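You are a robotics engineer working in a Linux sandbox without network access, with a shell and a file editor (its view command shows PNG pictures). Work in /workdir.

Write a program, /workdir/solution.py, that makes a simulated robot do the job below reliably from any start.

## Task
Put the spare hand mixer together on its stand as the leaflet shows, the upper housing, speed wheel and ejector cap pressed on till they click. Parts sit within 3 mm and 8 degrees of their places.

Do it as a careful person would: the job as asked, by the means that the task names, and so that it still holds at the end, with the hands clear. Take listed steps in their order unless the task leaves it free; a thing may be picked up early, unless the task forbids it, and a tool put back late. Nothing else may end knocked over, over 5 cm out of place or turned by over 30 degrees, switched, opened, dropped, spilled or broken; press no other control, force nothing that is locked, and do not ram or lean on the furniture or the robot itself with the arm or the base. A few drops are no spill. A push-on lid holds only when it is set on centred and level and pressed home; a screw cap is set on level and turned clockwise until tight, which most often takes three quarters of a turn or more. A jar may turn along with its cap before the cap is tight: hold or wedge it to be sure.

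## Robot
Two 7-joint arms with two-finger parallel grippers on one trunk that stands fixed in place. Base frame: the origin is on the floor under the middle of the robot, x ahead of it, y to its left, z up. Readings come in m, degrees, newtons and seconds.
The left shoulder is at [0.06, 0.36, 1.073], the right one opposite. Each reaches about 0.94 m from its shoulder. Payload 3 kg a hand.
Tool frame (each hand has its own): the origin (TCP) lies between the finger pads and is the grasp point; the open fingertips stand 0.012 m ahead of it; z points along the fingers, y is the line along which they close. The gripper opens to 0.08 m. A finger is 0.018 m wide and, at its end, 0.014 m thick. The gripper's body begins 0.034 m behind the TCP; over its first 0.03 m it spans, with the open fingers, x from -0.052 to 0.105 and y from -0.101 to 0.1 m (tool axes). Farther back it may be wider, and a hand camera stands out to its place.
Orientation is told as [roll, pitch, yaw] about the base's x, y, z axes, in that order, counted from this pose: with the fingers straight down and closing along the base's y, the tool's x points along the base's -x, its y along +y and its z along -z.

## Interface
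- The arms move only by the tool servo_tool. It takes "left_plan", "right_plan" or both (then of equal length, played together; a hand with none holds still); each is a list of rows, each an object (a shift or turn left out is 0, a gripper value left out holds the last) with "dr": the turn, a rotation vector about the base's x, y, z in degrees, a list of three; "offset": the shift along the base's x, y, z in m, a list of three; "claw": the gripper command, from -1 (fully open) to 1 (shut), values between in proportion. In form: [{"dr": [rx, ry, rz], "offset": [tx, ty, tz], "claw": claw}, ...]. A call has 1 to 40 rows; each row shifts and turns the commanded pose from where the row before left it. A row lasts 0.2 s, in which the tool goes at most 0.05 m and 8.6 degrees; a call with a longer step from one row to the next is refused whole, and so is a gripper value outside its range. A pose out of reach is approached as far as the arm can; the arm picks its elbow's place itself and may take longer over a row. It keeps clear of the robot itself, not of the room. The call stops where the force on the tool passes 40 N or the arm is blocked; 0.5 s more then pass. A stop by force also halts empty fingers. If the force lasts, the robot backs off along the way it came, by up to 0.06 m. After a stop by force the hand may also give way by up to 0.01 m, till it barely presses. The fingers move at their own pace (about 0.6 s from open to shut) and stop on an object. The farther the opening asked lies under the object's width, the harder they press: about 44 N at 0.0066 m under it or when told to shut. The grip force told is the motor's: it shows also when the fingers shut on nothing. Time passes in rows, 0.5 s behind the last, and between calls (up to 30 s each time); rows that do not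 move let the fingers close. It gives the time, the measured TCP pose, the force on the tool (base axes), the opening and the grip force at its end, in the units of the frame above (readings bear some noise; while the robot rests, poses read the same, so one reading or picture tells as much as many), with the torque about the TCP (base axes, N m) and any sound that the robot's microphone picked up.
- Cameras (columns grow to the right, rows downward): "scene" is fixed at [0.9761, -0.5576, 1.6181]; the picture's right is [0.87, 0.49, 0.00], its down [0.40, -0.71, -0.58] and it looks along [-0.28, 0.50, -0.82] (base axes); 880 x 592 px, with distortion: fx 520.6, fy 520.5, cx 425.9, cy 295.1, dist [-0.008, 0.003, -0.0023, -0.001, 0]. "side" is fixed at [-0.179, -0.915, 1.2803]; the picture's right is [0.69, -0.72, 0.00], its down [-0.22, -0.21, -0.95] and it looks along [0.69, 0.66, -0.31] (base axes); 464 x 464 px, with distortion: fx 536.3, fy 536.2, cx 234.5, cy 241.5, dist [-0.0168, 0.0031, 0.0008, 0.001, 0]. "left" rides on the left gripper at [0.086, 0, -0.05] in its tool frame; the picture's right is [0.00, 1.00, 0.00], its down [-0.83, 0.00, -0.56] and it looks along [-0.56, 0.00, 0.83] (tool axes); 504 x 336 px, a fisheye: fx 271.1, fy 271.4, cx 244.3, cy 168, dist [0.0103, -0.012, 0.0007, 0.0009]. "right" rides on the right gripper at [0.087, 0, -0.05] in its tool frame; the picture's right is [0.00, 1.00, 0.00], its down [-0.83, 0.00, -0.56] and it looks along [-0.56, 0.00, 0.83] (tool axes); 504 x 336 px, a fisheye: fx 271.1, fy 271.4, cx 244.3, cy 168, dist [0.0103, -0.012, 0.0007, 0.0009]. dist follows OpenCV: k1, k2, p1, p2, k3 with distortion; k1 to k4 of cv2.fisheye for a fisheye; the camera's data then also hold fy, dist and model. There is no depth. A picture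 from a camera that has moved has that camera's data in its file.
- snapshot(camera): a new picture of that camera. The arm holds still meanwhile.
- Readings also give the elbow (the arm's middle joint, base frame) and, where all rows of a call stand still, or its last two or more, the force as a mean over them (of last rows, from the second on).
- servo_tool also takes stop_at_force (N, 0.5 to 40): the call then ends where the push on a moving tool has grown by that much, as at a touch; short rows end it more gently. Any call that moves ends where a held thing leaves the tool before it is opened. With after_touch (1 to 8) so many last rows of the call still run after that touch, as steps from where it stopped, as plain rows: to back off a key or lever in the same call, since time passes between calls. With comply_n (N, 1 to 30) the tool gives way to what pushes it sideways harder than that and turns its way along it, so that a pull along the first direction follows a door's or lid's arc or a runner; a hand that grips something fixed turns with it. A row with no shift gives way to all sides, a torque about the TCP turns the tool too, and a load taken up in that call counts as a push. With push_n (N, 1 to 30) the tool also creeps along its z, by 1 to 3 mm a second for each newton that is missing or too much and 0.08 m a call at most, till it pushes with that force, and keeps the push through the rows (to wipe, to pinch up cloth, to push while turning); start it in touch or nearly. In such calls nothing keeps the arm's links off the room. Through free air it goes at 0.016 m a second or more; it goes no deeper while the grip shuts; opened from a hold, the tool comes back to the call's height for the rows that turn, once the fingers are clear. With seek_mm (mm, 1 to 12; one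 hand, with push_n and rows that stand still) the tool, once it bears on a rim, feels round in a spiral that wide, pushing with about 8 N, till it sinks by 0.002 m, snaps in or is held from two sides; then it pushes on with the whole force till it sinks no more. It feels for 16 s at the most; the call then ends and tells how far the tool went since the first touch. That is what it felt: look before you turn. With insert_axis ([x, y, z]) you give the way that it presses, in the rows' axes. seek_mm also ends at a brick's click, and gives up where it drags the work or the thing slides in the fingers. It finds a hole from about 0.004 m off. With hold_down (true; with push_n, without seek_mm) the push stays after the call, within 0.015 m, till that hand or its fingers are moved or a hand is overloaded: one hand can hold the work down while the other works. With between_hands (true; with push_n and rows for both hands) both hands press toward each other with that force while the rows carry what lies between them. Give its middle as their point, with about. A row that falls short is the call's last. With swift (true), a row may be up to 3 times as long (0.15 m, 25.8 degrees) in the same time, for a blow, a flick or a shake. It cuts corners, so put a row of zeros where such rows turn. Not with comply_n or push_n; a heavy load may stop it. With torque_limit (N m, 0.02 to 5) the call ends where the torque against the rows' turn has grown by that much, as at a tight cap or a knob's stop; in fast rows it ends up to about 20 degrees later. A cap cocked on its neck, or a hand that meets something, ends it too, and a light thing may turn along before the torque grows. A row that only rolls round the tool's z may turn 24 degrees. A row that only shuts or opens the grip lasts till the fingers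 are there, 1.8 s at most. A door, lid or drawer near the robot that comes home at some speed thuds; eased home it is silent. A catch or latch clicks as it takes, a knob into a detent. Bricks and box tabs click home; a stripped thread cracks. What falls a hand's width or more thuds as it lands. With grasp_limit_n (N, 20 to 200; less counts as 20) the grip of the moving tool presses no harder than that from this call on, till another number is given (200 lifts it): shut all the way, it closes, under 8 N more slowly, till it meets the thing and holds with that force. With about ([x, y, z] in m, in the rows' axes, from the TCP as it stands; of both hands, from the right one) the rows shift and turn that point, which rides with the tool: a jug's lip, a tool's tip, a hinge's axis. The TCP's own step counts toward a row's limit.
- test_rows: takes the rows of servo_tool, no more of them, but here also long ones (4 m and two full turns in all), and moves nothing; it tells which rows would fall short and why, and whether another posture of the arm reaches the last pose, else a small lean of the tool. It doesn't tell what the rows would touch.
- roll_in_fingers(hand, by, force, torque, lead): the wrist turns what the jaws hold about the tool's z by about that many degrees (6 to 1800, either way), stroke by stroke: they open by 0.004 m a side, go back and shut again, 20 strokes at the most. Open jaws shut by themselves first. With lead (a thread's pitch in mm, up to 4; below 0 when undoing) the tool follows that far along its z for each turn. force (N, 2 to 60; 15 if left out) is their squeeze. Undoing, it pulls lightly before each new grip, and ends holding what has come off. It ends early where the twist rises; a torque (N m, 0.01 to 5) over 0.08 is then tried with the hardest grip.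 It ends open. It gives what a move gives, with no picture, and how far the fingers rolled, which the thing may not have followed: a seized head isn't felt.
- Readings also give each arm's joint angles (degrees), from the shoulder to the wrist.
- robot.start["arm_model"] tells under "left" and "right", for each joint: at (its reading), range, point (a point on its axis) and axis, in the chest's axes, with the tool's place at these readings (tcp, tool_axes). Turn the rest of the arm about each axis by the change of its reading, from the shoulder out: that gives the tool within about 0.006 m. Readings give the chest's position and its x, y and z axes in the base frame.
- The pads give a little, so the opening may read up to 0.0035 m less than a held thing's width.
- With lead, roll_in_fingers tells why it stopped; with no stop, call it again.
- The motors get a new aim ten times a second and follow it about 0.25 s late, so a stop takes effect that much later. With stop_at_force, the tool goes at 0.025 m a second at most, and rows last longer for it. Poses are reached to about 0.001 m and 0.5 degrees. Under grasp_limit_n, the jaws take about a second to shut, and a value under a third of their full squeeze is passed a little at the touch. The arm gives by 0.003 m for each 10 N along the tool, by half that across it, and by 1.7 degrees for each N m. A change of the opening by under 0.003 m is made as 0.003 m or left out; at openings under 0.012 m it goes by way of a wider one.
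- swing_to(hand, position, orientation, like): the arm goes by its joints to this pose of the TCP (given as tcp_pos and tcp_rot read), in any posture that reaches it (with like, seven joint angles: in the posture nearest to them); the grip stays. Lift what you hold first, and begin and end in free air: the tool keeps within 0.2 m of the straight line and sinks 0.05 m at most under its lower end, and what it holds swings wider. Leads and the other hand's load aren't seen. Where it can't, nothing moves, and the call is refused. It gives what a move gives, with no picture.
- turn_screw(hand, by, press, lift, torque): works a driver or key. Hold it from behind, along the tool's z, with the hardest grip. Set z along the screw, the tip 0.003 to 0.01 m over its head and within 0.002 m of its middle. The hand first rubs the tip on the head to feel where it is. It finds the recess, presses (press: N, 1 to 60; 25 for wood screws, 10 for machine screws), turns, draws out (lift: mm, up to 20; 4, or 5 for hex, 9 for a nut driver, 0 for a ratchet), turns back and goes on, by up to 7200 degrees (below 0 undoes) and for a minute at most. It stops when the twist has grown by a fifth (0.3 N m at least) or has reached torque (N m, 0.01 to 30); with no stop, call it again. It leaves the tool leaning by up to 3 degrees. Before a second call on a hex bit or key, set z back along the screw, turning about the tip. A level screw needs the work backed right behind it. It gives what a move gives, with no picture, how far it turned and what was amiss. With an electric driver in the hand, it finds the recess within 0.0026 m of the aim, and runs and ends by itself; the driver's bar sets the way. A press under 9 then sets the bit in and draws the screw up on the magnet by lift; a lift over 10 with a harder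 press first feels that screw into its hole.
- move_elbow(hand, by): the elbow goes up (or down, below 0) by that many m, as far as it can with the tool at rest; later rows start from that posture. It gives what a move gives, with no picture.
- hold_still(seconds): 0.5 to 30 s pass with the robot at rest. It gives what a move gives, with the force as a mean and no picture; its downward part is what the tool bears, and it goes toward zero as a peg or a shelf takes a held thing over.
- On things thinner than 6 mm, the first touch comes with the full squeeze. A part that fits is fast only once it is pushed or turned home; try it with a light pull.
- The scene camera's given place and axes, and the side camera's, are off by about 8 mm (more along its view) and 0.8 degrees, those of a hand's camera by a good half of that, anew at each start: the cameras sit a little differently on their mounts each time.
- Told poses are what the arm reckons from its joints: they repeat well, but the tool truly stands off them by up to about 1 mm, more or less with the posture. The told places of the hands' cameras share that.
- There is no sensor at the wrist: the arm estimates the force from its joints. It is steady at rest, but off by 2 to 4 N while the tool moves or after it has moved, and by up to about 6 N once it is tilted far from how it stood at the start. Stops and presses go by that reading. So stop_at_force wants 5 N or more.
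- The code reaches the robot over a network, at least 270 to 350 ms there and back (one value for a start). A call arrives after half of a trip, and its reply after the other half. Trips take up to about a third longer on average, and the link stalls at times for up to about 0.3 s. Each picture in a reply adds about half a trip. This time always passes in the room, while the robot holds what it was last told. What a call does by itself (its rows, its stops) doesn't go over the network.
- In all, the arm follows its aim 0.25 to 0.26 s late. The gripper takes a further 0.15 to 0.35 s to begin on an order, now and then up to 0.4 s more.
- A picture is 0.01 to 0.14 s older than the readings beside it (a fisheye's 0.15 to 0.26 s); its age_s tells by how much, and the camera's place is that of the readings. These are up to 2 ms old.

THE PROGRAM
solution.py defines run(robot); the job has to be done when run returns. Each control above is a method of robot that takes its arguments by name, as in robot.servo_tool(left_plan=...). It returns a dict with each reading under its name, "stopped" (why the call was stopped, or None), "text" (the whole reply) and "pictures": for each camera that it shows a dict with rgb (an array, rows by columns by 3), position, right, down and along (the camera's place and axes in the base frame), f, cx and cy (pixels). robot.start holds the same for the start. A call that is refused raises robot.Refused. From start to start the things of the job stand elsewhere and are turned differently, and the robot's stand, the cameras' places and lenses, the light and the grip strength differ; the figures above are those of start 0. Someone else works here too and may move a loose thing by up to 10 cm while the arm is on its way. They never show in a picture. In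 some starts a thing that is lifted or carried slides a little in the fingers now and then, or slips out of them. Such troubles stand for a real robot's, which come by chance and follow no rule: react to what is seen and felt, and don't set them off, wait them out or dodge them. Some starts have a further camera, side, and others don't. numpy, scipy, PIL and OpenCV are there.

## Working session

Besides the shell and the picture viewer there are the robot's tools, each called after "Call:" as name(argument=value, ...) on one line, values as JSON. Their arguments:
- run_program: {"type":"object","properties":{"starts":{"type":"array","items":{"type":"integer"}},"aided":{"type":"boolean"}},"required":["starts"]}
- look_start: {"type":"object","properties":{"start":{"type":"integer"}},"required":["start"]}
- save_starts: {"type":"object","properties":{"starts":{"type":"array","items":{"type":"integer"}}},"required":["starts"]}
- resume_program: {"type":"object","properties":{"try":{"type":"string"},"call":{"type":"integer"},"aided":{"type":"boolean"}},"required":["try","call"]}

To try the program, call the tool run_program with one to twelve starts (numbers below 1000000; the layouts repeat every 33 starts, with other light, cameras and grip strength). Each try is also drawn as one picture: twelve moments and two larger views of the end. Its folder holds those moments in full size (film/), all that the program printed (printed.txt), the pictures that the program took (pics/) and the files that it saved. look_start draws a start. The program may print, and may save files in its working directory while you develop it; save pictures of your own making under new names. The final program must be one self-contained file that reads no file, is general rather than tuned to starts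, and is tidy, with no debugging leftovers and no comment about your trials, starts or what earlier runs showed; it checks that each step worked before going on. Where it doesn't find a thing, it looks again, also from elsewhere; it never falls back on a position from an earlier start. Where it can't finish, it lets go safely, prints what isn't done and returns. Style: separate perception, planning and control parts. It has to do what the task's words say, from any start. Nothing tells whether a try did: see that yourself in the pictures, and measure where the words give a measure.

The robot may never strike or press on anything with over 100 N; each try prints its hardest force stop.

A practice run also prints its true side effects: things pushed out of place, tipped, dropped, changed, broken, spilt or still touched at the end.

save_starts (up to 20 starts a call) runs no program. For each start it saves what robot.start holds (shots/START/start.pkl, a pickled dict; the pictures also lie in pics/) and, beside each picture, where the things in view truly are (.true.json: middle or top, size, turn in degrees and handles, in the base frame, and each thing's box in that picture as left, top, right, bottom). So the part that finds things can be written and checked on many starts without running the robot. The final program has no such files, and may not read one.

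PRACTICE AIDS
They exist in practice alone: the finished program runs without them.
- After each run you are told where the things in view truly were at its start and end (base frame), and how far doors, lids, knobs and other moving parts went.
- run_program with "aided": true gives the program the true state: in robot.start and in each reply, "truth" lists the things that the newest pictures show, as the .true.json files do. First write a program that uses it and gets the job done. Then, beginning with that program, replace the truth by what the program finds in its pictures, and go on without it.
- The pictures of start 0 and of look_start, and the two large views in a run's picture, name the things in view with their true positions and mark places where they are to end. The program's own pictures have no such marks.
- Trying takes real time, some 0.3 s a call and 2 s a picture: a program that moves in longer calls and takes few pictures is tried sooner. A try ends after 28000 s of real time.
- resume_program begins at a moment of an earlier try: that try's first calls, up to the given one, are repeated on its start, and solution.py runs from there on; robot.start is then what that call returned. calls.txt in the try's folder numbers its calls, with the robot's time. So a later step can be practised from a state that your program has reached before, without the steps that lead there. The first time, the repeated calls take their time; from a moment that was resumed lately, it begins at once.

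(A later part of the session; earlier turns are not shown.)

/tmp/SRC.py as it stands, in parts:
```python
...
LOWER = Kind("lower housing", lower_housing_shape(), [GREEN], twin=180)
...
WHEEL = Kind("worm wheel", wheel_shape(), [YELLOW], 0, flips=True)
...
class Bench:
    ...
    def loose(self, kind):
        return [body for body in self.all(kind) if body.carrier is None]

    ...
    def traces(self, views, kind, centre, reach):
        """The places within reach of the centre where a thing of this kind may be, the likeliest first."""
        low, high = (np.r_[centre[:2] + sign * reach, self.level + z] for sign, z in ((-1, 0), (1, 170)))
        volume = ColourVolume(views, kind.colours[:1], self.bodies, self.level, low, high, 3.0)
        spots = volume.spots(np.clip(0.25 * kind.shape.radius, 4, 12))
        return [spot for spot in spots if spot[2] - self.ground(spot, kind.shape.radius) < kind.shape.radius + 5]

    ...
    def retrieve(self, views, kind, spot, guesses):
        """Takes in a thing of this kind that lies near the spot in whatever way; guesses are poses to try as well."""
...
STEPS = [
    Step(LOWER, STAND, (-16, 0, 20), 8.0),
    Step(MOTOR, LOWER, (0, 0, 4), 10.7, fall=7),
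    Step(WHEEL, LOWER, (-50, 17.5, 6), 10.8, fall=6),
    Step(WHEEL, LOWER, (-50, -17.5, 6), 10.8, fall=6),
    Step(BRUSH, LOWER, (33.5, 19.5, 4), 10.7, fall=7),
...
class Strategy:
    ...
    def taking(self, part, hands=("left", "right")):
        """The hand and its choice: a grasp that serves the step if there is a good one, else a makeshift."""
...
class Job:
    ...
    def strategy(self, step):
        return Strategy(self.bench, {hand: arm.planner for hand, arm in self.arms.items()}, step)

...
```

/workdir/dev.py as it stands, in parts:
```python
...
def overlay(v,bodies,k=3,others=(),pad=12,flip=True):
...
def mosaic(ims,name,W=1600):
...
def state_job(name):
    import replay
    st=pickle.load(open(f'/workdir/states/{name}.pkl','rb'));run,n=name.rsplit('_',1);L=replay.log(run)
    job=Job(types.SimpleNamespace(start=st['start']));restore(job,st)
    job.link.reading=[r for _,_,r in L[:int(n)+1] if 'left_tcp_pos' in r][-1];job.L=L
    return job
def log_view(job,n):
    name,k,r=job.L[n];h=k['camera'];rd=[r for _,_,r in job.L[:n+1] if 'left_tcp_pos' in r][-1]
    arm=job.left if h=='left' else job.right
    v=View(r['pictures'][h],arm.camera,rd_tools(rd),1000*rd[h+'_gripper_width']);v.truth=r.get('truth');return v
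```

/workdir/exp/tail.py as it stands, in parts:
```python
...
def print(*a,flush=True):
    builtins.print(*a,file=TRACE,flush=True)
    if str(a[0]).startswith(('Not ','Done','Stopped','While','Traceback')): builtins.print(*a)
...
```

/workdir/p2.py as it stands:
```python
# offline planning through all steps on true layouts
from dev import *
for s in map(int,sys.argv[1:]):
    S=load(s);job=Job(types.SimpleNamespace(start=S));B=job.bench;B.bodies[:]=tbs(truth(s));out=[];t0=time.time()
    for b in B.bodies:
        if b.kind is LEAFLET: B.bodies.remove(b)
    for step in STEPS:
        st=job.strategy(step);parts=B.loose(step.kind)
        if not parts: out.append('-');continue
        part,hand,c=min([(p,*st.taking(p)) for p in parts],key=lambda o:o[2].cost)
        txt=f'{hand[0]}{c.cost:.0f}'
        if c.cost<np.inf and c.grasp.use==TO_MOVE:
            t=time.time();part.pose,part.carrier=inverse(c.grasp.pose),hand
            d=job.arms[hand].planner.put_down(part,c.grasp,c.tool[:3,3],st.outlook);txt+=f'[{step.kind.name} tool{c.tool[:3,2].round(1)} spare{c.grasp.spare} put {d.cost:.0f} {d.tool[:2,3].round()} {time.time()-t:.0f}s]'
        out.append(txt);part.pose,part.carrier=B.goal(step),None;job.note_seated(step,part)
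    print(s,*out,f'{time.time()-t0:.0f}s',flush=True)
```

```bash
cd /workdir; export OMP_NUM_THREADS=1 OPENBLAS_NUM_THREADS=1; (python p2.py 1 3 4 6 7 8 9 10 11 12 13 14 15 16 17 > /tmp/a.txt 2>&1 &  python p2.py 18 19 20 21 22 23 24 25 26 27 28 29 30 31 32 > /tmp/b.txt 2>&1; wait); cat /tmp/a.txt /tmp/b.txt | cut -c1-250
```

```text
1 r1 r4 l4 l1 r4 r4 r6 r0 l3 r1 r0 r0 l1 l0 7s
3 r0 r4 l4 l1 r8 r4 r6 r0 l3 r31[upper housing tool[ 0.1 -0.  -1. ] spare15.0 put 6 [ 668. -526.] 0s] r0 r0 l0 l0 7s
4 r0 r4 l4 l1 r4 r25[brush holder tool[ 0.3 -0.1 -1. ] spare15.0 put 10 [ 645. -331.] 0s] r6 r0 l1 r0 r0 r0 l1 l0 19s
6 l1 r4 l4 l1 r4 r4 r25[speed switch tool[ 0.  0. -1.] spare15.0 put 11 [ 645. -480.] 0s] r0 l3 r0 r0 r0 l1 l0 12s
7 r0 r4 l4 l1 r4 r4 r6 r0 l3 r2 r0 r0 l1 l1 6s
8 r0 r4 l4 l1 r4 r4 r6 r1 l3 r32[upper housing tool[ 0.1  0.2 -1. ] spare15.0 put 5 [ 648. -518.] 0s] r0 r0 l1 l1 7s
9 r1 r4 l4 l1 r4 r4 r6 r1 l3 r1 r0 r0 l1 l1 6s
10 l1 r4 l4 l1 r4 r4 r6 r0 l3 r0 r0 r0 l1 l0 6s
11 r1 r4 l4 l1 r4 r4 r6 r0 l3 r1 r0 r0 l1 l0 6s
12 r0 r4 l4 l1 r4 r4 r6 r0 l1 r0 r0 r0 l0 l0 7s
13 l1 r4 l4 l1 r4 r26[brush holder tool[ 0.3  0.2 -0.9] spare15.0 put 12 [ 695. -531.] 0s] r6 r0 l1 r0 r0 r0 l1 l0 17s
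14 l1 r4 l4 l1 r4 r4 r6 r0 l3 r1 r0 r0 l0 l0 4s
15 l1 r4 l4 l1 r4 r4 r6 r0 l3 r0 r0 r0 l0 l0 5s
16 r1 r4 l4 l1 r4 r4 r6 r0 l1 r1 r0 r0 l0 l0 5s
17 r0 r4 l4 l1 r4 r4 r6 r0 l3 r31[upper housing tool[ 0.1  0.  -1. ] spare15.0 put 6 [ 668. -526.] 0s] r0 r0 l1 l1 6s
18 r0 r4 l4 l1 r4 r4 r8 r0 l3 r0 r0 r0 l0 l0 6s
19 r0 r4 l4 l1 r4 r4 r6 r0 l3 r1 r0 r0 l0 l0 4s
20 r0 r4 l4 l1 r4 r4 r6 r0 l1 r0 r0 r0 l1 l0 6s
21 r0 r4 l4 l1 r4 r4 r6 r0 l1 r0 r0 r0 l0 l0 8s
22 r0 r4 l4 l1 r7 r4 r6 r0 l3 r0 r0 r0 l1 l0 7s
23 l1 r4 l4 l1 r4 r4 r26[speed switch tool[ 0.  0. -1.] spare15.0 put 12 [ 645. -530.] 0s] r0 l3 r0 r0 r0 l1 l0 10s
24 r0 r4 l4 l1 r4 r25[brush holder tool[ 0.  0. -1.] spare15.0 put 10 [ 645. -530.] 0s] r6 r1 l1 r0 r0 r0 l0 l0 18s
25 r0 r4 l4 l1 r4 r4 r6 r0 l3 r5 r0 r0 l0 l0 6s
26 r0 r4 l4 l1 r4 r25[brush holder tool[ 0.  0. -1.] spare15.0 put 11 [ 670. -530.] 0s] r6 r3 l3 r1 r0 r0 l1 l0 17s
27 r0 r4 l4 l1 r4 r4 r6 r0 l1 r0 r0 r0 l0 l0 6s
28 r1 r4 l4 l1 r4 r10 r6 r0 l3 r0 r0 r0 l1 l0 6s
Traceback (most recent call last):
  File "/workdir/p2.py", line 8, in <module>
    st=job.strategy(step);parts=B.loose(step.kind)
  File "/tmp/SRC.py", line 1719, in strategy
    return Strategy(self.bench, {hand: arm.planner for hand, arm in self.arms.items()}, step)
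  File "/tmp/SRC.py", line 1494, in __init__
    self.sequels = {hand: planner.sequel(step) for hand, planner in planners.items()}
                          ~~~~~~~~~~~~~~^^^^^^
  File "/tmp/SRC.py", line 1420, in sequel
    leavings, known = self.leavings(step, [grasp for grasp in GRASPS[step.kind] if grasp.use == TO_SEAT]), {}
                      ~~~~~~~~~~~~~^^^^^^^^^^^^^^^^^^^^^^^^^^^^^^^^^^^^^^^^^^^^^^^^^^^^^^^^^^^^^^^^^^^^^^
  File "/tmp/SRC.py", line 1404, in leavings
    spun = [self.bench.goal(step) @ spin for spin in step.kind.spins]
            ~~~~~~~~~~~~~~~^^^^^^
  File "/tmp/SRC.py", line 926, in goal
    return self.all(step.parent)[0].placed() @ step.seat
           ~~~~~~~~~~~~~~~~~~~~~^^^
IndexError: list index out of range
```

```bash
cd /workdir; ./mk "drop=0.6"
```

```text
(no output)
```

Call:
run_program(starts=[2,5], aided=true)

```text
start 2: the program ran to its end; ended at 1555 s after 526 calls; force stops 0; side effects: none; picture: runs/020_start2/film.png
truly, at the start (base frame, m): lower mixer housing middle [0.674, 0.229, 0.757], turned -78.0 degrees; worm wheel middle [0.8, 0.24, 0.77], turned -82.0 degrees; brush holder middle [0.602, -0.298, 0.758], turned -77.0 degrees; spare beater middle [0.87, 0.296, 0.819], turned -82.0 degrees; worm wheel middle [0.808, 0.181, 0.77], turned -82.0 degrees; brush holder middle [0.723, -0.364, 0.758], turned -95.0 degrees; spare beater middle [0.881, 0.216, 0.819], turned -82.0 degrees; mixer motor middle [0.659, -0.005, 0.758], turned -99.0 degrees; speed switch middle [0.631, -0.476, 0.759], turned -75.0 degrees; ejector yoke middle [0.657, -0.288, 0.752], turned -111.0 degrees; ejector spring middle [0.792, 0.294, 0.756], turned -82.0 degrees; upper mixer housing middle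 [0.838, -0.422, 0.791], turned -90.0 degrees; speed wheel middle [0.776, -0.29, 0.747], turned -118.0 degrees; ejector cap middle [0.706, -0.438, 0.749], turned -92.0 degrees; mixer stand middle [0.764, -0.106, 0.763], turned -90.0 degrees; drying board middle [0.843, 0.221, 0.756], turned -82.0 degrees
truly, at the end (base frame, m): lower mixer housing middle [0.763, -0.091, 0.777], turned -90.0 degrees; worm wheel middle [0.774, -0.02, 0.781], turned -110.0 degrees; brush holder middle [0.602, -0.298, 0.758], turned -77.0 degrees; spare beater middle [0.87, 0.296, 0.819], turned -82.0 degrees; worm wheel middle [0.78, -0.044, 0.792], turned 24.0 degrees; brush holder middle [0.723, -0.364, 0.758], turned -95.0 degrees; spare beater middle [0.881, 0.216, 0.819], turned -82.0 degrees; mixer motor middle [0.763, -0.088, 0.782], turned -89.0 degrees; speed switch middle [0.631, -0.476, 0.759], turned -75.0 degrees; ejector yoke middle [0.657, -0.288, 0.752], turned -111.0 degrees; ejector spring middle [0.792, 0.294, 0.756], turned -82.0 degrees; upper mixer housing middle [0.838, -0.422, 0.791], turned -90.0 degrees; speed wheel middle [0.776, -0.29, 0.747], turned -118.0 degrees; ejector cap middle [0.706, -0.438, 0.749], turned -92.0 degrees
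Stopped: the worm wheel could not be put in place.
Not done: worm wheel, brush holder, brush holder, speed switch, ejector yoke, ejector spring, upper housing, ejector cap, speed wheel, beater, beater.

start 5: the program ran to its end; ended at 572 s after 126 calls; force stops 0; side effects: none; picture: runs/020_start5/film.png
truly, at the start (base frame, m): lower mixer housing middle [0.614, 0.129, 0.757], turned -93.0 degrees; worm wheel middle [0.785, 0.236, 0.77], turned -70.0 degrees; brush holder middle [0.639, -0.291, 0.758], turned -56.0 degrees; spare beater middle [0.842, 0.305, 0.819], turned -70.0 degrees; worm wheel middle [0.806, 0.18, 0.77], turned -70.0 degrees; brush holder middle [0.586, -0.283, 0.758], turned -122.0 degrees; spare beater middle [0.87, 0.23, 0.819], turned -70.0 degrees; mixer motor middle [0.61, -0.119, 0.758], turned -94.0 degrees; speed switch middle [0.662, -0.435, 0.759], turned -89.0 degrees; ejector yoke middle [0.61, -0.237, 0.752], turned -75.0 degrees; ejector spring middle [0.766, 0.288, 0.756], turned -70.0 degrees; upper mixer housing middle [0.884, -0.341, 0.791], turned -85.0 degrees; speed wheel middle [0.666, -0.182, 0.747], turned -54.0 degrees; ejector cap middle [0.749, -0.38, 0.749], turned -55.0 degrees; mixer stand middle [0.764, -0.106, 0.763], turned -90.0 degrees; drying board middle [0.831, 0.226, 0.756], turned -70.0 degrees
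truly, at the end (base frame, m): lower mixer housing middle [0.662, 0.056, 0.757], turned -92.0 degrees; worm wheel middle [0.785, 0.236, 0.77], turned -70.0 degrees; brush holder middle [0.639, -0.291, 0.758], turned -56.0 degrees; spare beater middle [0.842, 0.305, 0.819], turned -70.0 degrees; worm wheel middle [0.806, 0.18, 0.77], turned -70.0 degrees; brush holder middle [0.586, -0.283, 0.758], turned -122.0 degrees; spare beater middle [0.87, 0.23, 0.819], turned -70.0 degrees; mixer motor middle [0.61, -0.119, 0.758], turned -94.0 degrees; speed switch middle [0.662, -0.435, 0.759], turned -89.0 degrees; ejector yoke middle [0.61, -0.237, 0.752], turned -75.0 degrees; ejector spring middle [0.766, 0.288, 0.756], turned -70.0 degrees; upper mixer housing middle [0.884, -0.341, 0.791], turned -85.0 degrees; speed wheel middle [0.666, -0.182, 0.747], turned -54.0 degrees; ejector cap middle [0.749, -0.38, 0.749], turned -55.0 degrees
Stopped: the lower housing could not be put in place.
Not done: lower housing, motor, worm wheel, worm wheel, brush holder, brush holder, speed switch, ejector yoke, ejector spring, upper housing, ejector cap, speed wheel, beater, beater.
```

```bash
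cd /workdir; cut -c1-200 runs/020_start5/trace.txt | head -50; echo; cut -c1-200 runs/020_start2/trace.txt | head -130
```

```text
[0] mount 0.97
[0] mount 0.91
[11] level 740.00 [array([ 88.4,  -4.4, -49. ]), array([ 87.9,   3.7, -56.6])]
[11] leaflet [(np.float64(0.6), 0), (0.28, 0), (0.16, 0)]
[11] == lower housing 30.30
[11] plan right 0.00 (6.5, 0.0, 'seat', 15.0) [-0.  0. -1.] [[  0.   0.  -1.]
 [ -5. -38.  30.]]
[13] pre [0.48, 0.42] err[-0.7 -1.  -0.3] yaw-0 lean0/0 [-1.6  0.7 -0.2  0.   0.  -0.1]
[17] at part -0.22 [-0.7 -0.6 -0.2 -0.4  0.3  0.1]
[18] gripped 5.90 6.50 [-0.6 -0.  -0.   0.  -0.4 -0. ]
[19]   taken 0.44 [-0.9 -0.   0.1  0.4  0.4  0. ] err[ 0.7  0.  -0.3] yaw-0 lean1/0
    TEST DROP lower housing call 1 row 7 of 17
    [21] STOP (test) the held thing left the tool
Setback: the lower housing has slipped out.
[22] == lower housing 84.80
[28] traces [697.    7.6] [[665.  122.6 761. ]
 [671.  -12.4 761. ]]
[35] retrieve [665.  122.6 761. ] [(0.57, 179), (0.57, 179), (0.51, 3), (0.48, 146), (0.48, 146)] err[ 1.1 -1.3 -3.5] yaw-1 lean179/0
Setback: no hand can take the lower housing where it is.
[35] == lower housing 137.10
[41] traces [663.1  54.7] [[668.  -13.3 761. ]
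 [674.  121.7 761. ]]
[48] retrieve [668.  -13.3 761. ] [(0.44, 176), (0.44, 176), (0.28, 138), (0.28, 138), (0.23, 2)] err[ 1.2 -0.9 -1.8] yaw-1 lean176/0
Setback: no hand can take the lower housing where it is.
[48] == lower housing 197.50
[55] traces [663.2  55.1] [[674.  122.1 761. ]
 [668.  -12.9 761. ]]
[61] retrieve [674.  122.1 761. ] [(0.63, 174), (0.63, 174), (0.47, 156), (0.47, 156), (0.46, 143)] err[ 0.2 -1.3 -2.5] yaw180 lean174/0
Setback: no hand can take the lower housing where it is.
[61] == lower housing 256.80
[67] traces [662.2  54.7] [[674.  121.7 761. ]
 [671.  -10.3 761. ]]
[73] retrieve [674.  121.7 761. ] [(0.61, 174), (0.61, 174), (0.47, 145), (0.47, 145), (0.44, 138)] err[ 0.4 -1.1 -2.4] yaw-0 lean174/0
Setback: no hand can take the lower housing where it is.
[73] == lower housing 305.20
[79] traces [662.4  54.9] [[668.  -13.1 761. ]
 [674.  121.9 761. ]]
[86] retrieve [668.  -13.1 761. ] [(0.45, 176), (0.45, 176), (0.45, 176), (0.45, 176), (0.3, 138)] err[ 1.1 -0.8 -1.9] yaw-1 lean176/0
Setback: no hand can take the lower housing where it is.
[86] == lower housing 368.80
[93] traces [663.1  55.2] [[668.  -12.8 761. ]
 [674.  122.2 761. ]]
[100] retrieve [668.  -12.8 761. ] [(0.46, 176), (0.46, 176), (0.46, 177), (0.46, 177), (0.29, 139)] err[ 1.3 -0.7 -2. ] yaw-1 lean176/0
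Setback: no hand can take the lower housing where it is.
[100] == lower housing 440.10
[107] traces [663.3  55.3] [[674.  122.3 761. ]
 [671.   -9.7 761. ]]
[113] retrieve [674.  122.3 761. ] [(0.63, 175), (0.63, 175), (0.5, 145), (0.5, 145), (0.43, 143)] err[ 0.1 -1.  -1.2] yaw180 lean175/0
Setback: no hand can take the lower housing where it is.
[113] == lower housing 500.40

[0] mount 0.95
[0] mount 0.96
[11] level 740.00 [array([ 84.7,   1.7, -42.2]), array([ 81.7,  -0.5, -48.2])]
[11] leaflet [(0.46, 0), (0.29, 0), (0.22, 0)]
[11] == lower housing 31.00
[11] plan left 1.38 (6.5, 1.168, 'seat', 15.0) [ 0.1 -0.4 -0.9] [[  0.4   0.   -0.9]
 [-20.  -38.   30. ]]
[14] pre [0.52, 0.46] err[ 1.2 -1.2 -0.3] yaw-0 lean0/0 [-0.  -0.7 -0.1 -0.   0.  -0.3]
[17] at part -0.04 [-0.2 -0.3  0.1  0.1 -0.2 -0. ]
[18] gripped 5.90 6.50 [ 0.2  0.   0.   0.  -0.1 -0. ]
[19]   taken 0.52 [ 0.5 -0.2  0.4  0.   0.1 -0. ] err[-0.  -0.8  0.2] yaw-0 lean0/0
[22]   in hand 0.49 [ 0.5 -0.1  0.  -0.1 -0.   0.2] err[ 0.1 -0.3  0.1] yaw-1 lean0/1
[22] parent [0.42] err[ 0.6 -0.7  0.3] yaw-0 lean0/0
[27] down [0. 0.] 0.24 [ 0.1 -0.2  0.2 -0.1 -0.1 -0.2] [-1.7, 1.8, 4.7]
[31]   confirm lower housing 0.51 [ 0.9 -0.1 -0.3 -0.7 -0.3  0.2] err[ 0.7 -0.4 -0.4] yaw-0 lean1/0
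[31] == motor 100.10
[31] plan right 4.23 (44, 0.0, 'seat', 15.0) [-0. -0. -1.] [[ 0.  0. -1.]
 [ 0.  0. 38.]]
[34] pre [0.7, 0.49] err[ 1.1  0.6 -0.1] yaw-0 lean0/0 [ 0.3  0.6 -0.1  0.  -0.   0.2]
[36] at part 0.28 [ 0.1 -0.1  0.3 -0.1  0.  -0.1]
[37] gripped 43.70 44 [ 0.1  0.   0.3  0.  -0.2 -0. ]
[38]   taken 0.71 [-0.5 -0.  -0.1  0.   0.4  0.2] err[ 0.2  1.2 -0.1] yaw-0 lean0/0
[41]   in hand 0.65 [ 0.  -0.   0.  -0.1 -0.1  0.1] err[0.1 1.2 0.2] yaw0 lean0/0
[41] parent [0.62] err[ 1.3  0.6 -0.2] yaw0 lean0/0
[45] down [0. 0.] 4.40 [-0.   0.6  4.4  0.1  0.2  0.3] [0.9, -1.8, -3.4]
[49]   confirm motor 0.61 [-0.2  0.1 -0.3 -0.5  0.3  0.2] err[ 1.3  0.3 -0.4] yaw0 lean1/0
[49] == worm wheel 144.50
[49] plan left 4.40 (13, 1.8, 'seat', 15.0) [ 0.4  0.3 -0.9] [[-0.5  0.  -0.9]
 [ 0.   0.  35.5]]
[53] pre [0.64] err[ 0.  -0.6 -0.2] yaw0 lean0/0 [-0.9 -0.2 -0.   0.2  0.3  0. ]
[55] at part 0.16 [-0.1  0.2  0.2  0.2  0.2  0.1]
[56] gripped 12.10 13 [-0.2  0.   0.4 -0.   0.  -0. ]
[57]   taken 0.45 [ 0.  -0.  -0.1  0.1  0.1 -0. ] err[-0.1  0.6 -0.3] yaw0 lean1/2
    TEST DROP worm wheel call 1 row 16 of 19
    [59] STOP (test) the held thing left the tool
Setback: the worm wheel has slipped out.
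[60] == worm wheel 179.60
[68] retrieve [783.6 -40.2 787.7] [(0.6, 47), (0.53, 39), (0.46, 129), (0.45, 53), (0.42, 158)] err[ 1.2 -0.4 -0.2] yaw0 lean47/48
[68] plan left 4.40 (13, 1.8, 'seat', 15.0) [ 0.4 -0.2 -0.9] [[ 0.5  0.  -0.9]
 [ 0.   0.  35.5]]
[71] pre [0.77] err[ 1.7 -0.6 -0.2] yaw0 lean0/0 [ 0.2  0.1  0.  -0.   0.  -0. ]
[73] at part 0.59 [-0.6  0.1  0.4  0.   0.2  0.1]
[74] gripped 12.10 13 [-0.2  0.   0.7 -0.  -0.2  0. ]
[75]   taken 0.63 [ 1.3 -0.   0.2 -0.2  0.  -0. ] err[0.5 0.9 0. ] yaw0 lean0/0
[78]   in hand 0.66 [ 0.2 -0.   0.1  0.  -0.1 -0. ] err[-0.1  0.7  0.3] yaw0 lean0/0
[78] parent [0.44] err[ 0.4 -0.7  0. ] yaw-0 lean0/0
[85] down [0. 0.] 11.53 [ 0.3 -0.6 11.5 -0.1  0.3  0.1] [-0.1, -0.4, 0.0]
[88] down [-1.  0.] 11.43 [-0.8  0.1 11.4  0.4 -0.1 -0. ] [0.5, -1.5, 1.1]
[91] down [0. 1.] 11.70 [ 0.8  1.1 11.7 -0.1 -0.  -0. ] [-0.5, -0.5, 1.0]
[94] down [ 0.  -1.5] 11.54 [ 0.5 -1.4 11.5 -0.1  0.1 -0. ] [0.1, -0.5, 0.0]
[98] down [1.5 0. ] 10.74 [ 1.2 -0.4 10.7  0.4  0.1 -0. ] [-3.1, -0.2, 1.4]
[101] down [3.5 0. ] 12.49 [ 2.1 -1.  12.4 -0.2  0.5 -0.1] [-5.4, -1.2, 1.4]
[105] down [-1.5 -1. ] 10.53 [-1.1 -0.6 10.5  0.2 -0.  -0. ] [0.1, -0.9, -0.1]
[108] down [-2.5 -2. ] 12.33 [-2.6 -1.8 12.3 -0.3  0.1 -0. ] [-0.1, -0.4, 1.5]
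[111] down [-1.   1.5] 10.82 [-1.   0.4 10.8  0.1 -0.  -0.1] [0.5, -1.8, 1.4]
[114] down [-3.  1.] 10.65 [-2.2  0.4 10.6  0.2 -0.  -0. ] [1.2, -0.6, 1.6]
[118] down [-2.   2.5] 11.15 [-1.6  1.8 11.1  0.2 -0.  -0. ] [-0.7, -0.8, 0.3]
[121] down [ 1.5 -1.5] 11.74 [ 1.1 -1.3 11.7  0.2 -0.  -0. ] [0.4, 0.1, -0.2]
[124] down [-1. -2.] 10.34 [-0.4 -0.7 10.3 -0.2  0.1  0. ] [1.0, -0.4, 0.0]
[127] down [-2.5 -0.5] 10.55 [-1.8 -0.4 10.5  0.2 -0.  -0. ] [0.6, -1.7, 1.4]
Setback: the worm wheel does not go home.
[129] == worm wheel 334.70
[129] put down 9.44 0.00 [645.  145.  739.5] 0.00 [ 0.4  0.2 -0.9]
[131]   in hand 0.68 [-0.   0.1  0.1  0.  -0.2  0. ] err[-0.2  0.8  0.4] yaw0 lean0/1
[132]   touched 0.99
[141] traces [644.7 145. ] [[647. 146. 752.]]
[147] retrieve [647. 146. 752.] [(0.57, 0), (0.57, 0), (0.37, 164), (0.37, 45), (0.36, 123)] err[ 0.   0.6 -0.1] yaw0 lean0/0
[147] plan right 2.82 (13, 0.128, 'seat', 15.0) [ 0.1  0.1 -1. ] [[ 0.1  0.  -1. ]
 [ 0.   0.  35.5]]
[151] pre [0.67] err[ 0.6 -0.  -0.1] yaw0 lean0/0 [ 0.7 -0.6 -0.  -0.2 -0.2  0. ]
[153] at part -0.19 [-0.5 -0.1 -0.3  0.   0.2  0.1]
[154] gripped 12.10 13 [-0.4 -0.  -0.1  0.  -0.2  0. ]
[155]   taken 0.63 [ 0.5  0.   0.4 -0.7  1.7 -0.1] err[0.4 0.2 0.3] yaw0 lean2/0
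[158]   in hand 0.68 [ 0.2 -0.   0.1 -0.   0.4 -0. ] err[ 0.8 -0.1 -0.1] yaw0 lean1/2
[158] parent [0.4] err[ 0.4 -0.2 -0.2] yaw-0 lean0/0
[163] down [0. 0.] 10.22 [ 0.6  0.1 10.2  0.5  0.3  0.1] [1.2, -2.1, 0.0]
[166] down [-1.  0.] 10.16 [ 0.   0.4 10.1 -0.2 -0.1  0.1] [0.5, -1.4, 0.6]
[170] down [-0.5 -1. ] 10.32 [ 0.2 -0.4 10.3  0.4 -0.1 -0.1] [1.2, -0.6, 0.4]
[174] down [0.  1.5] 10.34 [ 0.3  1.2 10.3 -0.3 -0.  -0.2] [0.7, -2.8, 0.7]
[177] down [-1.5 -0.5] 10.06 [-0.5  0.6 10.  -0.1 -0.3  0.3] [1.6, -0.3, 0.0]
[180] down [ 1.5 -0.5] 10.34 [ 1.   0.3 10.3 -0.1 -0.3 -0.2] [-0.3, -2.5, 0.0]
[185] down [ 1.  -1.5] 10.24 [ 0.7 -0.3 10.2  0.1  0.2 -0.1] [2.1, 0.1, -0.7]
[188] down [ 0. -2.] 10.27 [ 0.1 -0.4 10.2  0.5 -0.  -0. ] [2.4, 1.5, 1.2]
[191] down [-1.5 -1.5] 9.86 [-0.2  0.1  9.8  0.3 -0.4  0.3] [-0.3, 0.2, -0.3]
[194] down [-1.5  1.5] 10.76 [-0.5  1.  10.7  0.1 -0.1 -0.2] [-0.7, -3.7, 0.4]
[198] down [1.5 1.5] 10.63 [ 1.5  1.8 10.6  0.2  0.4  0.4] [-0.4, -2.6, 0.0]
[201] down [-1. -2.] 10.36 [-0.3 -0.4 10.3 -0.1 -0.4 -0.1] [1.7, 0.0, 0.3]
[205] down [-2.5  0. ] 9.84 [-1.7  0.4  9.8  0.2 -0.2 -0.1] [2.4, -1.6, 1.1]
[208] down [-2.  -1.5] 10.06 [-1.5  0.3 10.  -0.  -0.2 -0.1] [0.9, -0.5, 2.5]
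Setback: the worm wheel does not go home.
[210] == worm wheel 516.00
[210] put down 9.00 0.00 [645.  145.  739.5] 0.00 [ 0.1  0.1 -1. ]
[212]   in hand 0.64 [-0.1  0.   0.2  0.1 -0.2  0. ] err[0.3 0.1 0.9] yaw0 lean0/2
[213]   touched 1.15
[224] traces [645.3 144.7] [[647.  145.7 752. ]]
[230] retrieve [647.  145.7 752. ] [(0.55, 1), (0.55, 1), (0.46, 171), (0.39, 125), (0.38, 149)] err[ 0.5  0.1 -0.2] yaw0 lean0/0
[230] plan right 2.81 (13, 0.128, 'seat', 15.0) [ 0.1  0.1 -1. ] [[ 0.1  0.  -1. ]
 [ 0.   0.  35.5]]
[234] pre [0.72] err[ 0.2 -0.5 -0.2] yaw0 lean0/0 [-0.4 -0.6 -0.   0.3  0.   0. ]
[236] at part -0.66 [ 0.3 -0.  -0.6 -0.2 -0.1 -0.1]
[237] gripped 12.10 13 [ 0.2  0.  -0.5 -0.  -0.  -0. ]
[238]   taken 0.63 [ 0.4  0.1  0.6 -1.2  2.7 -0.2] err[ 0.4 -0.5  0.4] yaw0 lean3/1
[241]   in hand 0.66 [ 0.1  0.   0.1  0.1 -0.1  0. ] err[ 0.3 -0.5  0.4] yaw0 lean0/3
[241] parent [0.49] err[ 1.2 -0.1 -0.2] yaw0 lean0/0
[247] down [0. 0.] 10.32 [ 0.6  0.2 10.3 -0.2 -0.  -0.2] [0.9, -1.0, 1.1]
[250] down [-1.  0.] 10.40 [-0.7  0.4 10.4 -0.  -0.4  0.3] [1.9, -0.6, 1.7]
[255] down [-0.5 -1. ] 10.18 [ 0.4  0.1 10.1 -0.1 -0.3 -0.2] [-0.5, -1.7, -0.3]
[260] down [0.  1.5] 10.44 [ 0.8  1.2 10.4  0.  -0.4 -0.2] [0.5, -2.1, 1.6]
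[263] down [ 1.5 -0.5] 10.23 [ 1.8  0.5 10.2  0.1  0.2  0.3] [-0.7, -1.9, 1.5]
[267] down [-1.5 -1. ] 10.73 [-0.4 -0.3 10.7  0.1  0.1 -0.2] [0.2, -0.3, 0.3]
[272] down [-1.   1.5] 10.92 [-0.1  1.3 10.9  0.3 -0.1 -0.3] [1.2, -2.3, 0.6]
[275] down [ 1.5 -2.5] 12.62 [ 1.7 -2.1 12.6 -0.1  0.   0.1] [0.0, -1.9, -0.4]
[278] down [ 0. -2.] 10.26 [ 0.2 -0.  10.2  0.1 -0.1  0.1] [-0.2, 2.2, -1.4]
[281] down [-2.   0.5] 10.62 [-1.   1.  10.6 -0.  -0.1  0.1] [-0.2, -2.4, 1.5]
[285] down [-1. -2.] 10.66 [ 0.1 -0.6 10.6  0.3  0.2 -0.4] [-0.7, 0.3, 1.9]
[288] down [-2.5  0. ] 10.41 [-1.2  0.7 10.4 -0.2 -0.5  0. ] [0.9, -0.6, -0.1]
[292] down [-2.  -1.5] 10.83 [-1.3 -0.4 10.8  0.4  0.   0.1] [1.0, -0.6, 2.1]
[296] down [ 0.  -2.5] 11.12 [ 0.2 -0.9 11.1 -0.   0.2  0.1] [-0.7, -1.2, 1.3]
Setback: the worm wheel does not go home.
[298] == worm wheel 715.40
[298] put down 8.98 0.00 [645.  145.  739.5] 0.00 [ 0.1  0.1 -1. ]
[300]   in hand 0.59 [-0.1 -0.2  0.1  0.3  0.5  0. ] err[ 0.6 -0.   0.8] yaw0 lean1/2
[301]   touched 1.18
[312] traces [646.1 144.8] [[647.  145.8 752. ]]
[318] retrieve [647.  145.8 752. ] [(0.54, 0), (0.54, 1), (0.39, 125), (0.36, 158), (0.35, 122)] err[ 0.4  0.2 -0.1] yaw0 lean0/0
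[318] plan right 2.75 (13, 0.128, 'seat', 15.0) [ 0.1  0.1 -1. ] [[ 0.1  0.  -1. ]
 [ 0.   0.  35.5]]
[322] pre [0.71] err[ 0.6 -0.5 -0.1] yaw0 lean0/0 [ 0.2 -0.8 -0.  -0.1 -0.1  0. ]
[324] at part -0.47 [ 0.1  0.3 -0.5 -0.1  0.2  0.2]
[325] gripped 12.10 13 [ 0.3 -0.  -0.2  0.  -0.2  0. ]
```

```bash
cd /workdir; export OMP_NUM_THREADS=1 OPENBLAS_NUM_THREADS=1; time python replay.py 020_start2 68; cat > t5.py <<'E'
from dev import *
job=state_job('020_start2_68');B=job.bench
ns=[n for n in range(60,69) if job.L[n][0]=='snapshot'];V=[log_view(job,n) for n in ns]
w=[b for b in B.loose(WHEEL) if b.strayed][0]
mosaic([overlay(v,[w],k=3,others=B.bodies,pad=45) for v in V],'t5',1300)
print(w.pose,job.strategy(STEPS[2]).taking(w))
E
python t5.py; ls -la --time-style=full-iso runs/020_start2/pics | awk '{print $7,$9}' | head -12
```

```text
saved 2 [None, None]
[[  0.54   0.6   -0.58 790.96]
 [ -0.41   0.8    0.44 -27.99]
 [  0.73   0.     0.68 765.96]
 [  0.     0.     0.     1.  ]] ('left', Choice(cost=inf, tool=None, grasp=None, fall=0.0))
 
18:09:07.819529210 .
18:10:33.620923373 ..
00:00:00.000000000 000_left.json
00:00:00.000000000 000_left.png
00:00:00.000000000 000_right.json
00:00:00.000000000 000_right.png
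00:00:00.000000000 000_scene.json
00:00:00.000000000 000_scene.png
00:00:00.000000000 000_side.json
00:00:00.000000000 000_side.png
00:00:00.000000000 002_left.json
real	0m26.172s
user	0m25.682s
sys	0m0.409s
```

View /workdir/view/t5.png

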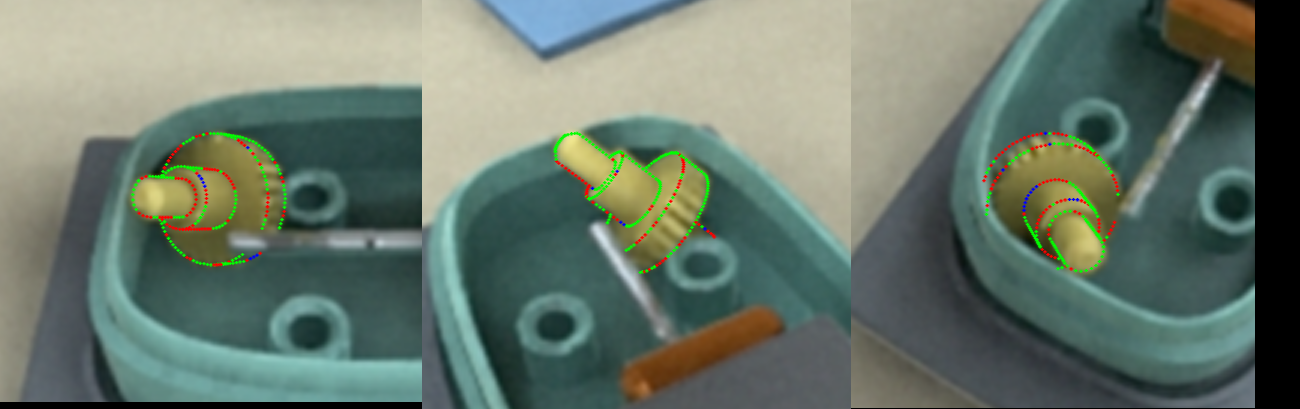

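```bash
cd /workdir; export OMP_NUM_THREADS=1 OPENBLAS_NUM_THREADS=1; python replay.py 020_start5 34; cat > t6.py <<'E'
from dev import *
import cProfile,pstats
job=state_job('020_start5_34');B=job.bench
ns=[n for n in range(22,36) if job.L[n][0]=='snapshot'];V=[log_view(job,n) for n in ns];print(ns)
pr=cProfile.Profile();pr.enable()
sp=B.traces(V[:3],LOWER,np.array([697,7.6]),200);print(sp)
b=B.retrieve(V[3:],LOWER,sp[0],[]);print(B.dbg)
pr.disable();pstats.Stats(pr).sort_stats('cumtime').print_stats(16)
E
python t6.py | cut -c1-150 | grep -v "^$"; tail -3 runs/020_start2/calls.txt | cut -c1-200
```

```text
saved 0 [None, None]
[24, 26, 28, 31, 33, 35]
[array([665. , 122.6, 761. ]), array([671. , -12.4, 761. ])]
[(0.53, 177), (0.53, 177), (0.51, 3), (0.48, 146), (0.48, 146)]
         1714080 function calls (1714062 primitive calls) in 6.565 seconds
   Ordered by: cumulative time
   List reduced from 378 to 16 due to restriction <16>
   ncalls  tottime  percall  cumtime  percall filename:lineno(function)
        1    0.001    0.001    5.728    5.728 /tmp/SRC.py:984(retrieve)
        1    0.001    0.001    2.937    2.937 /tmp/SRC.py:950(adopt)
       25    0.002    0.000    2.704    0.108 /tmp/SRC.py:774(fit)
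      382    0.154    0.000    2.592    0.007 /tmp/SRC.py:654(__init__)
     7258    0.605    0.000    1.814    0.000 /tmp/SRC.py:238(hides)
        1    0.496    0.496    1.650    1.650 /tmp/SRC.py:891(poses)
       20    0.950    0.048    0.950    0.048 {built-in method scipy.ndimage._nd_image.geometric_transform}
        2    0.021    0.010    0.939    0.469 /tmp/SRC.py:866(__init__)
        1    0.001    0.001    0.837    0.837 /tmp/SRC.py:967(traces)
        1    0.001    0.001    0.777    0.777 /tmp/SRC.py:849(recognise)
        1    0.000    0.000    0.775    0.775 /tmp/SRC.py:819(best_match)
     3348    0.345    0.000    0.775    0.000 /tmp/SRC.py:555(project)
    37757    0.746    0.000    0.746    0.000 {method 'reduce' of 'numpy.ufunc' objects}
       25    0.001    0.000    0.577    0.023 /tmp/SRC.py:811(likeness)
524 1530.2 s servo_tool
525 1530.5 s snapshot
526 1555.0 s servo_tool
```

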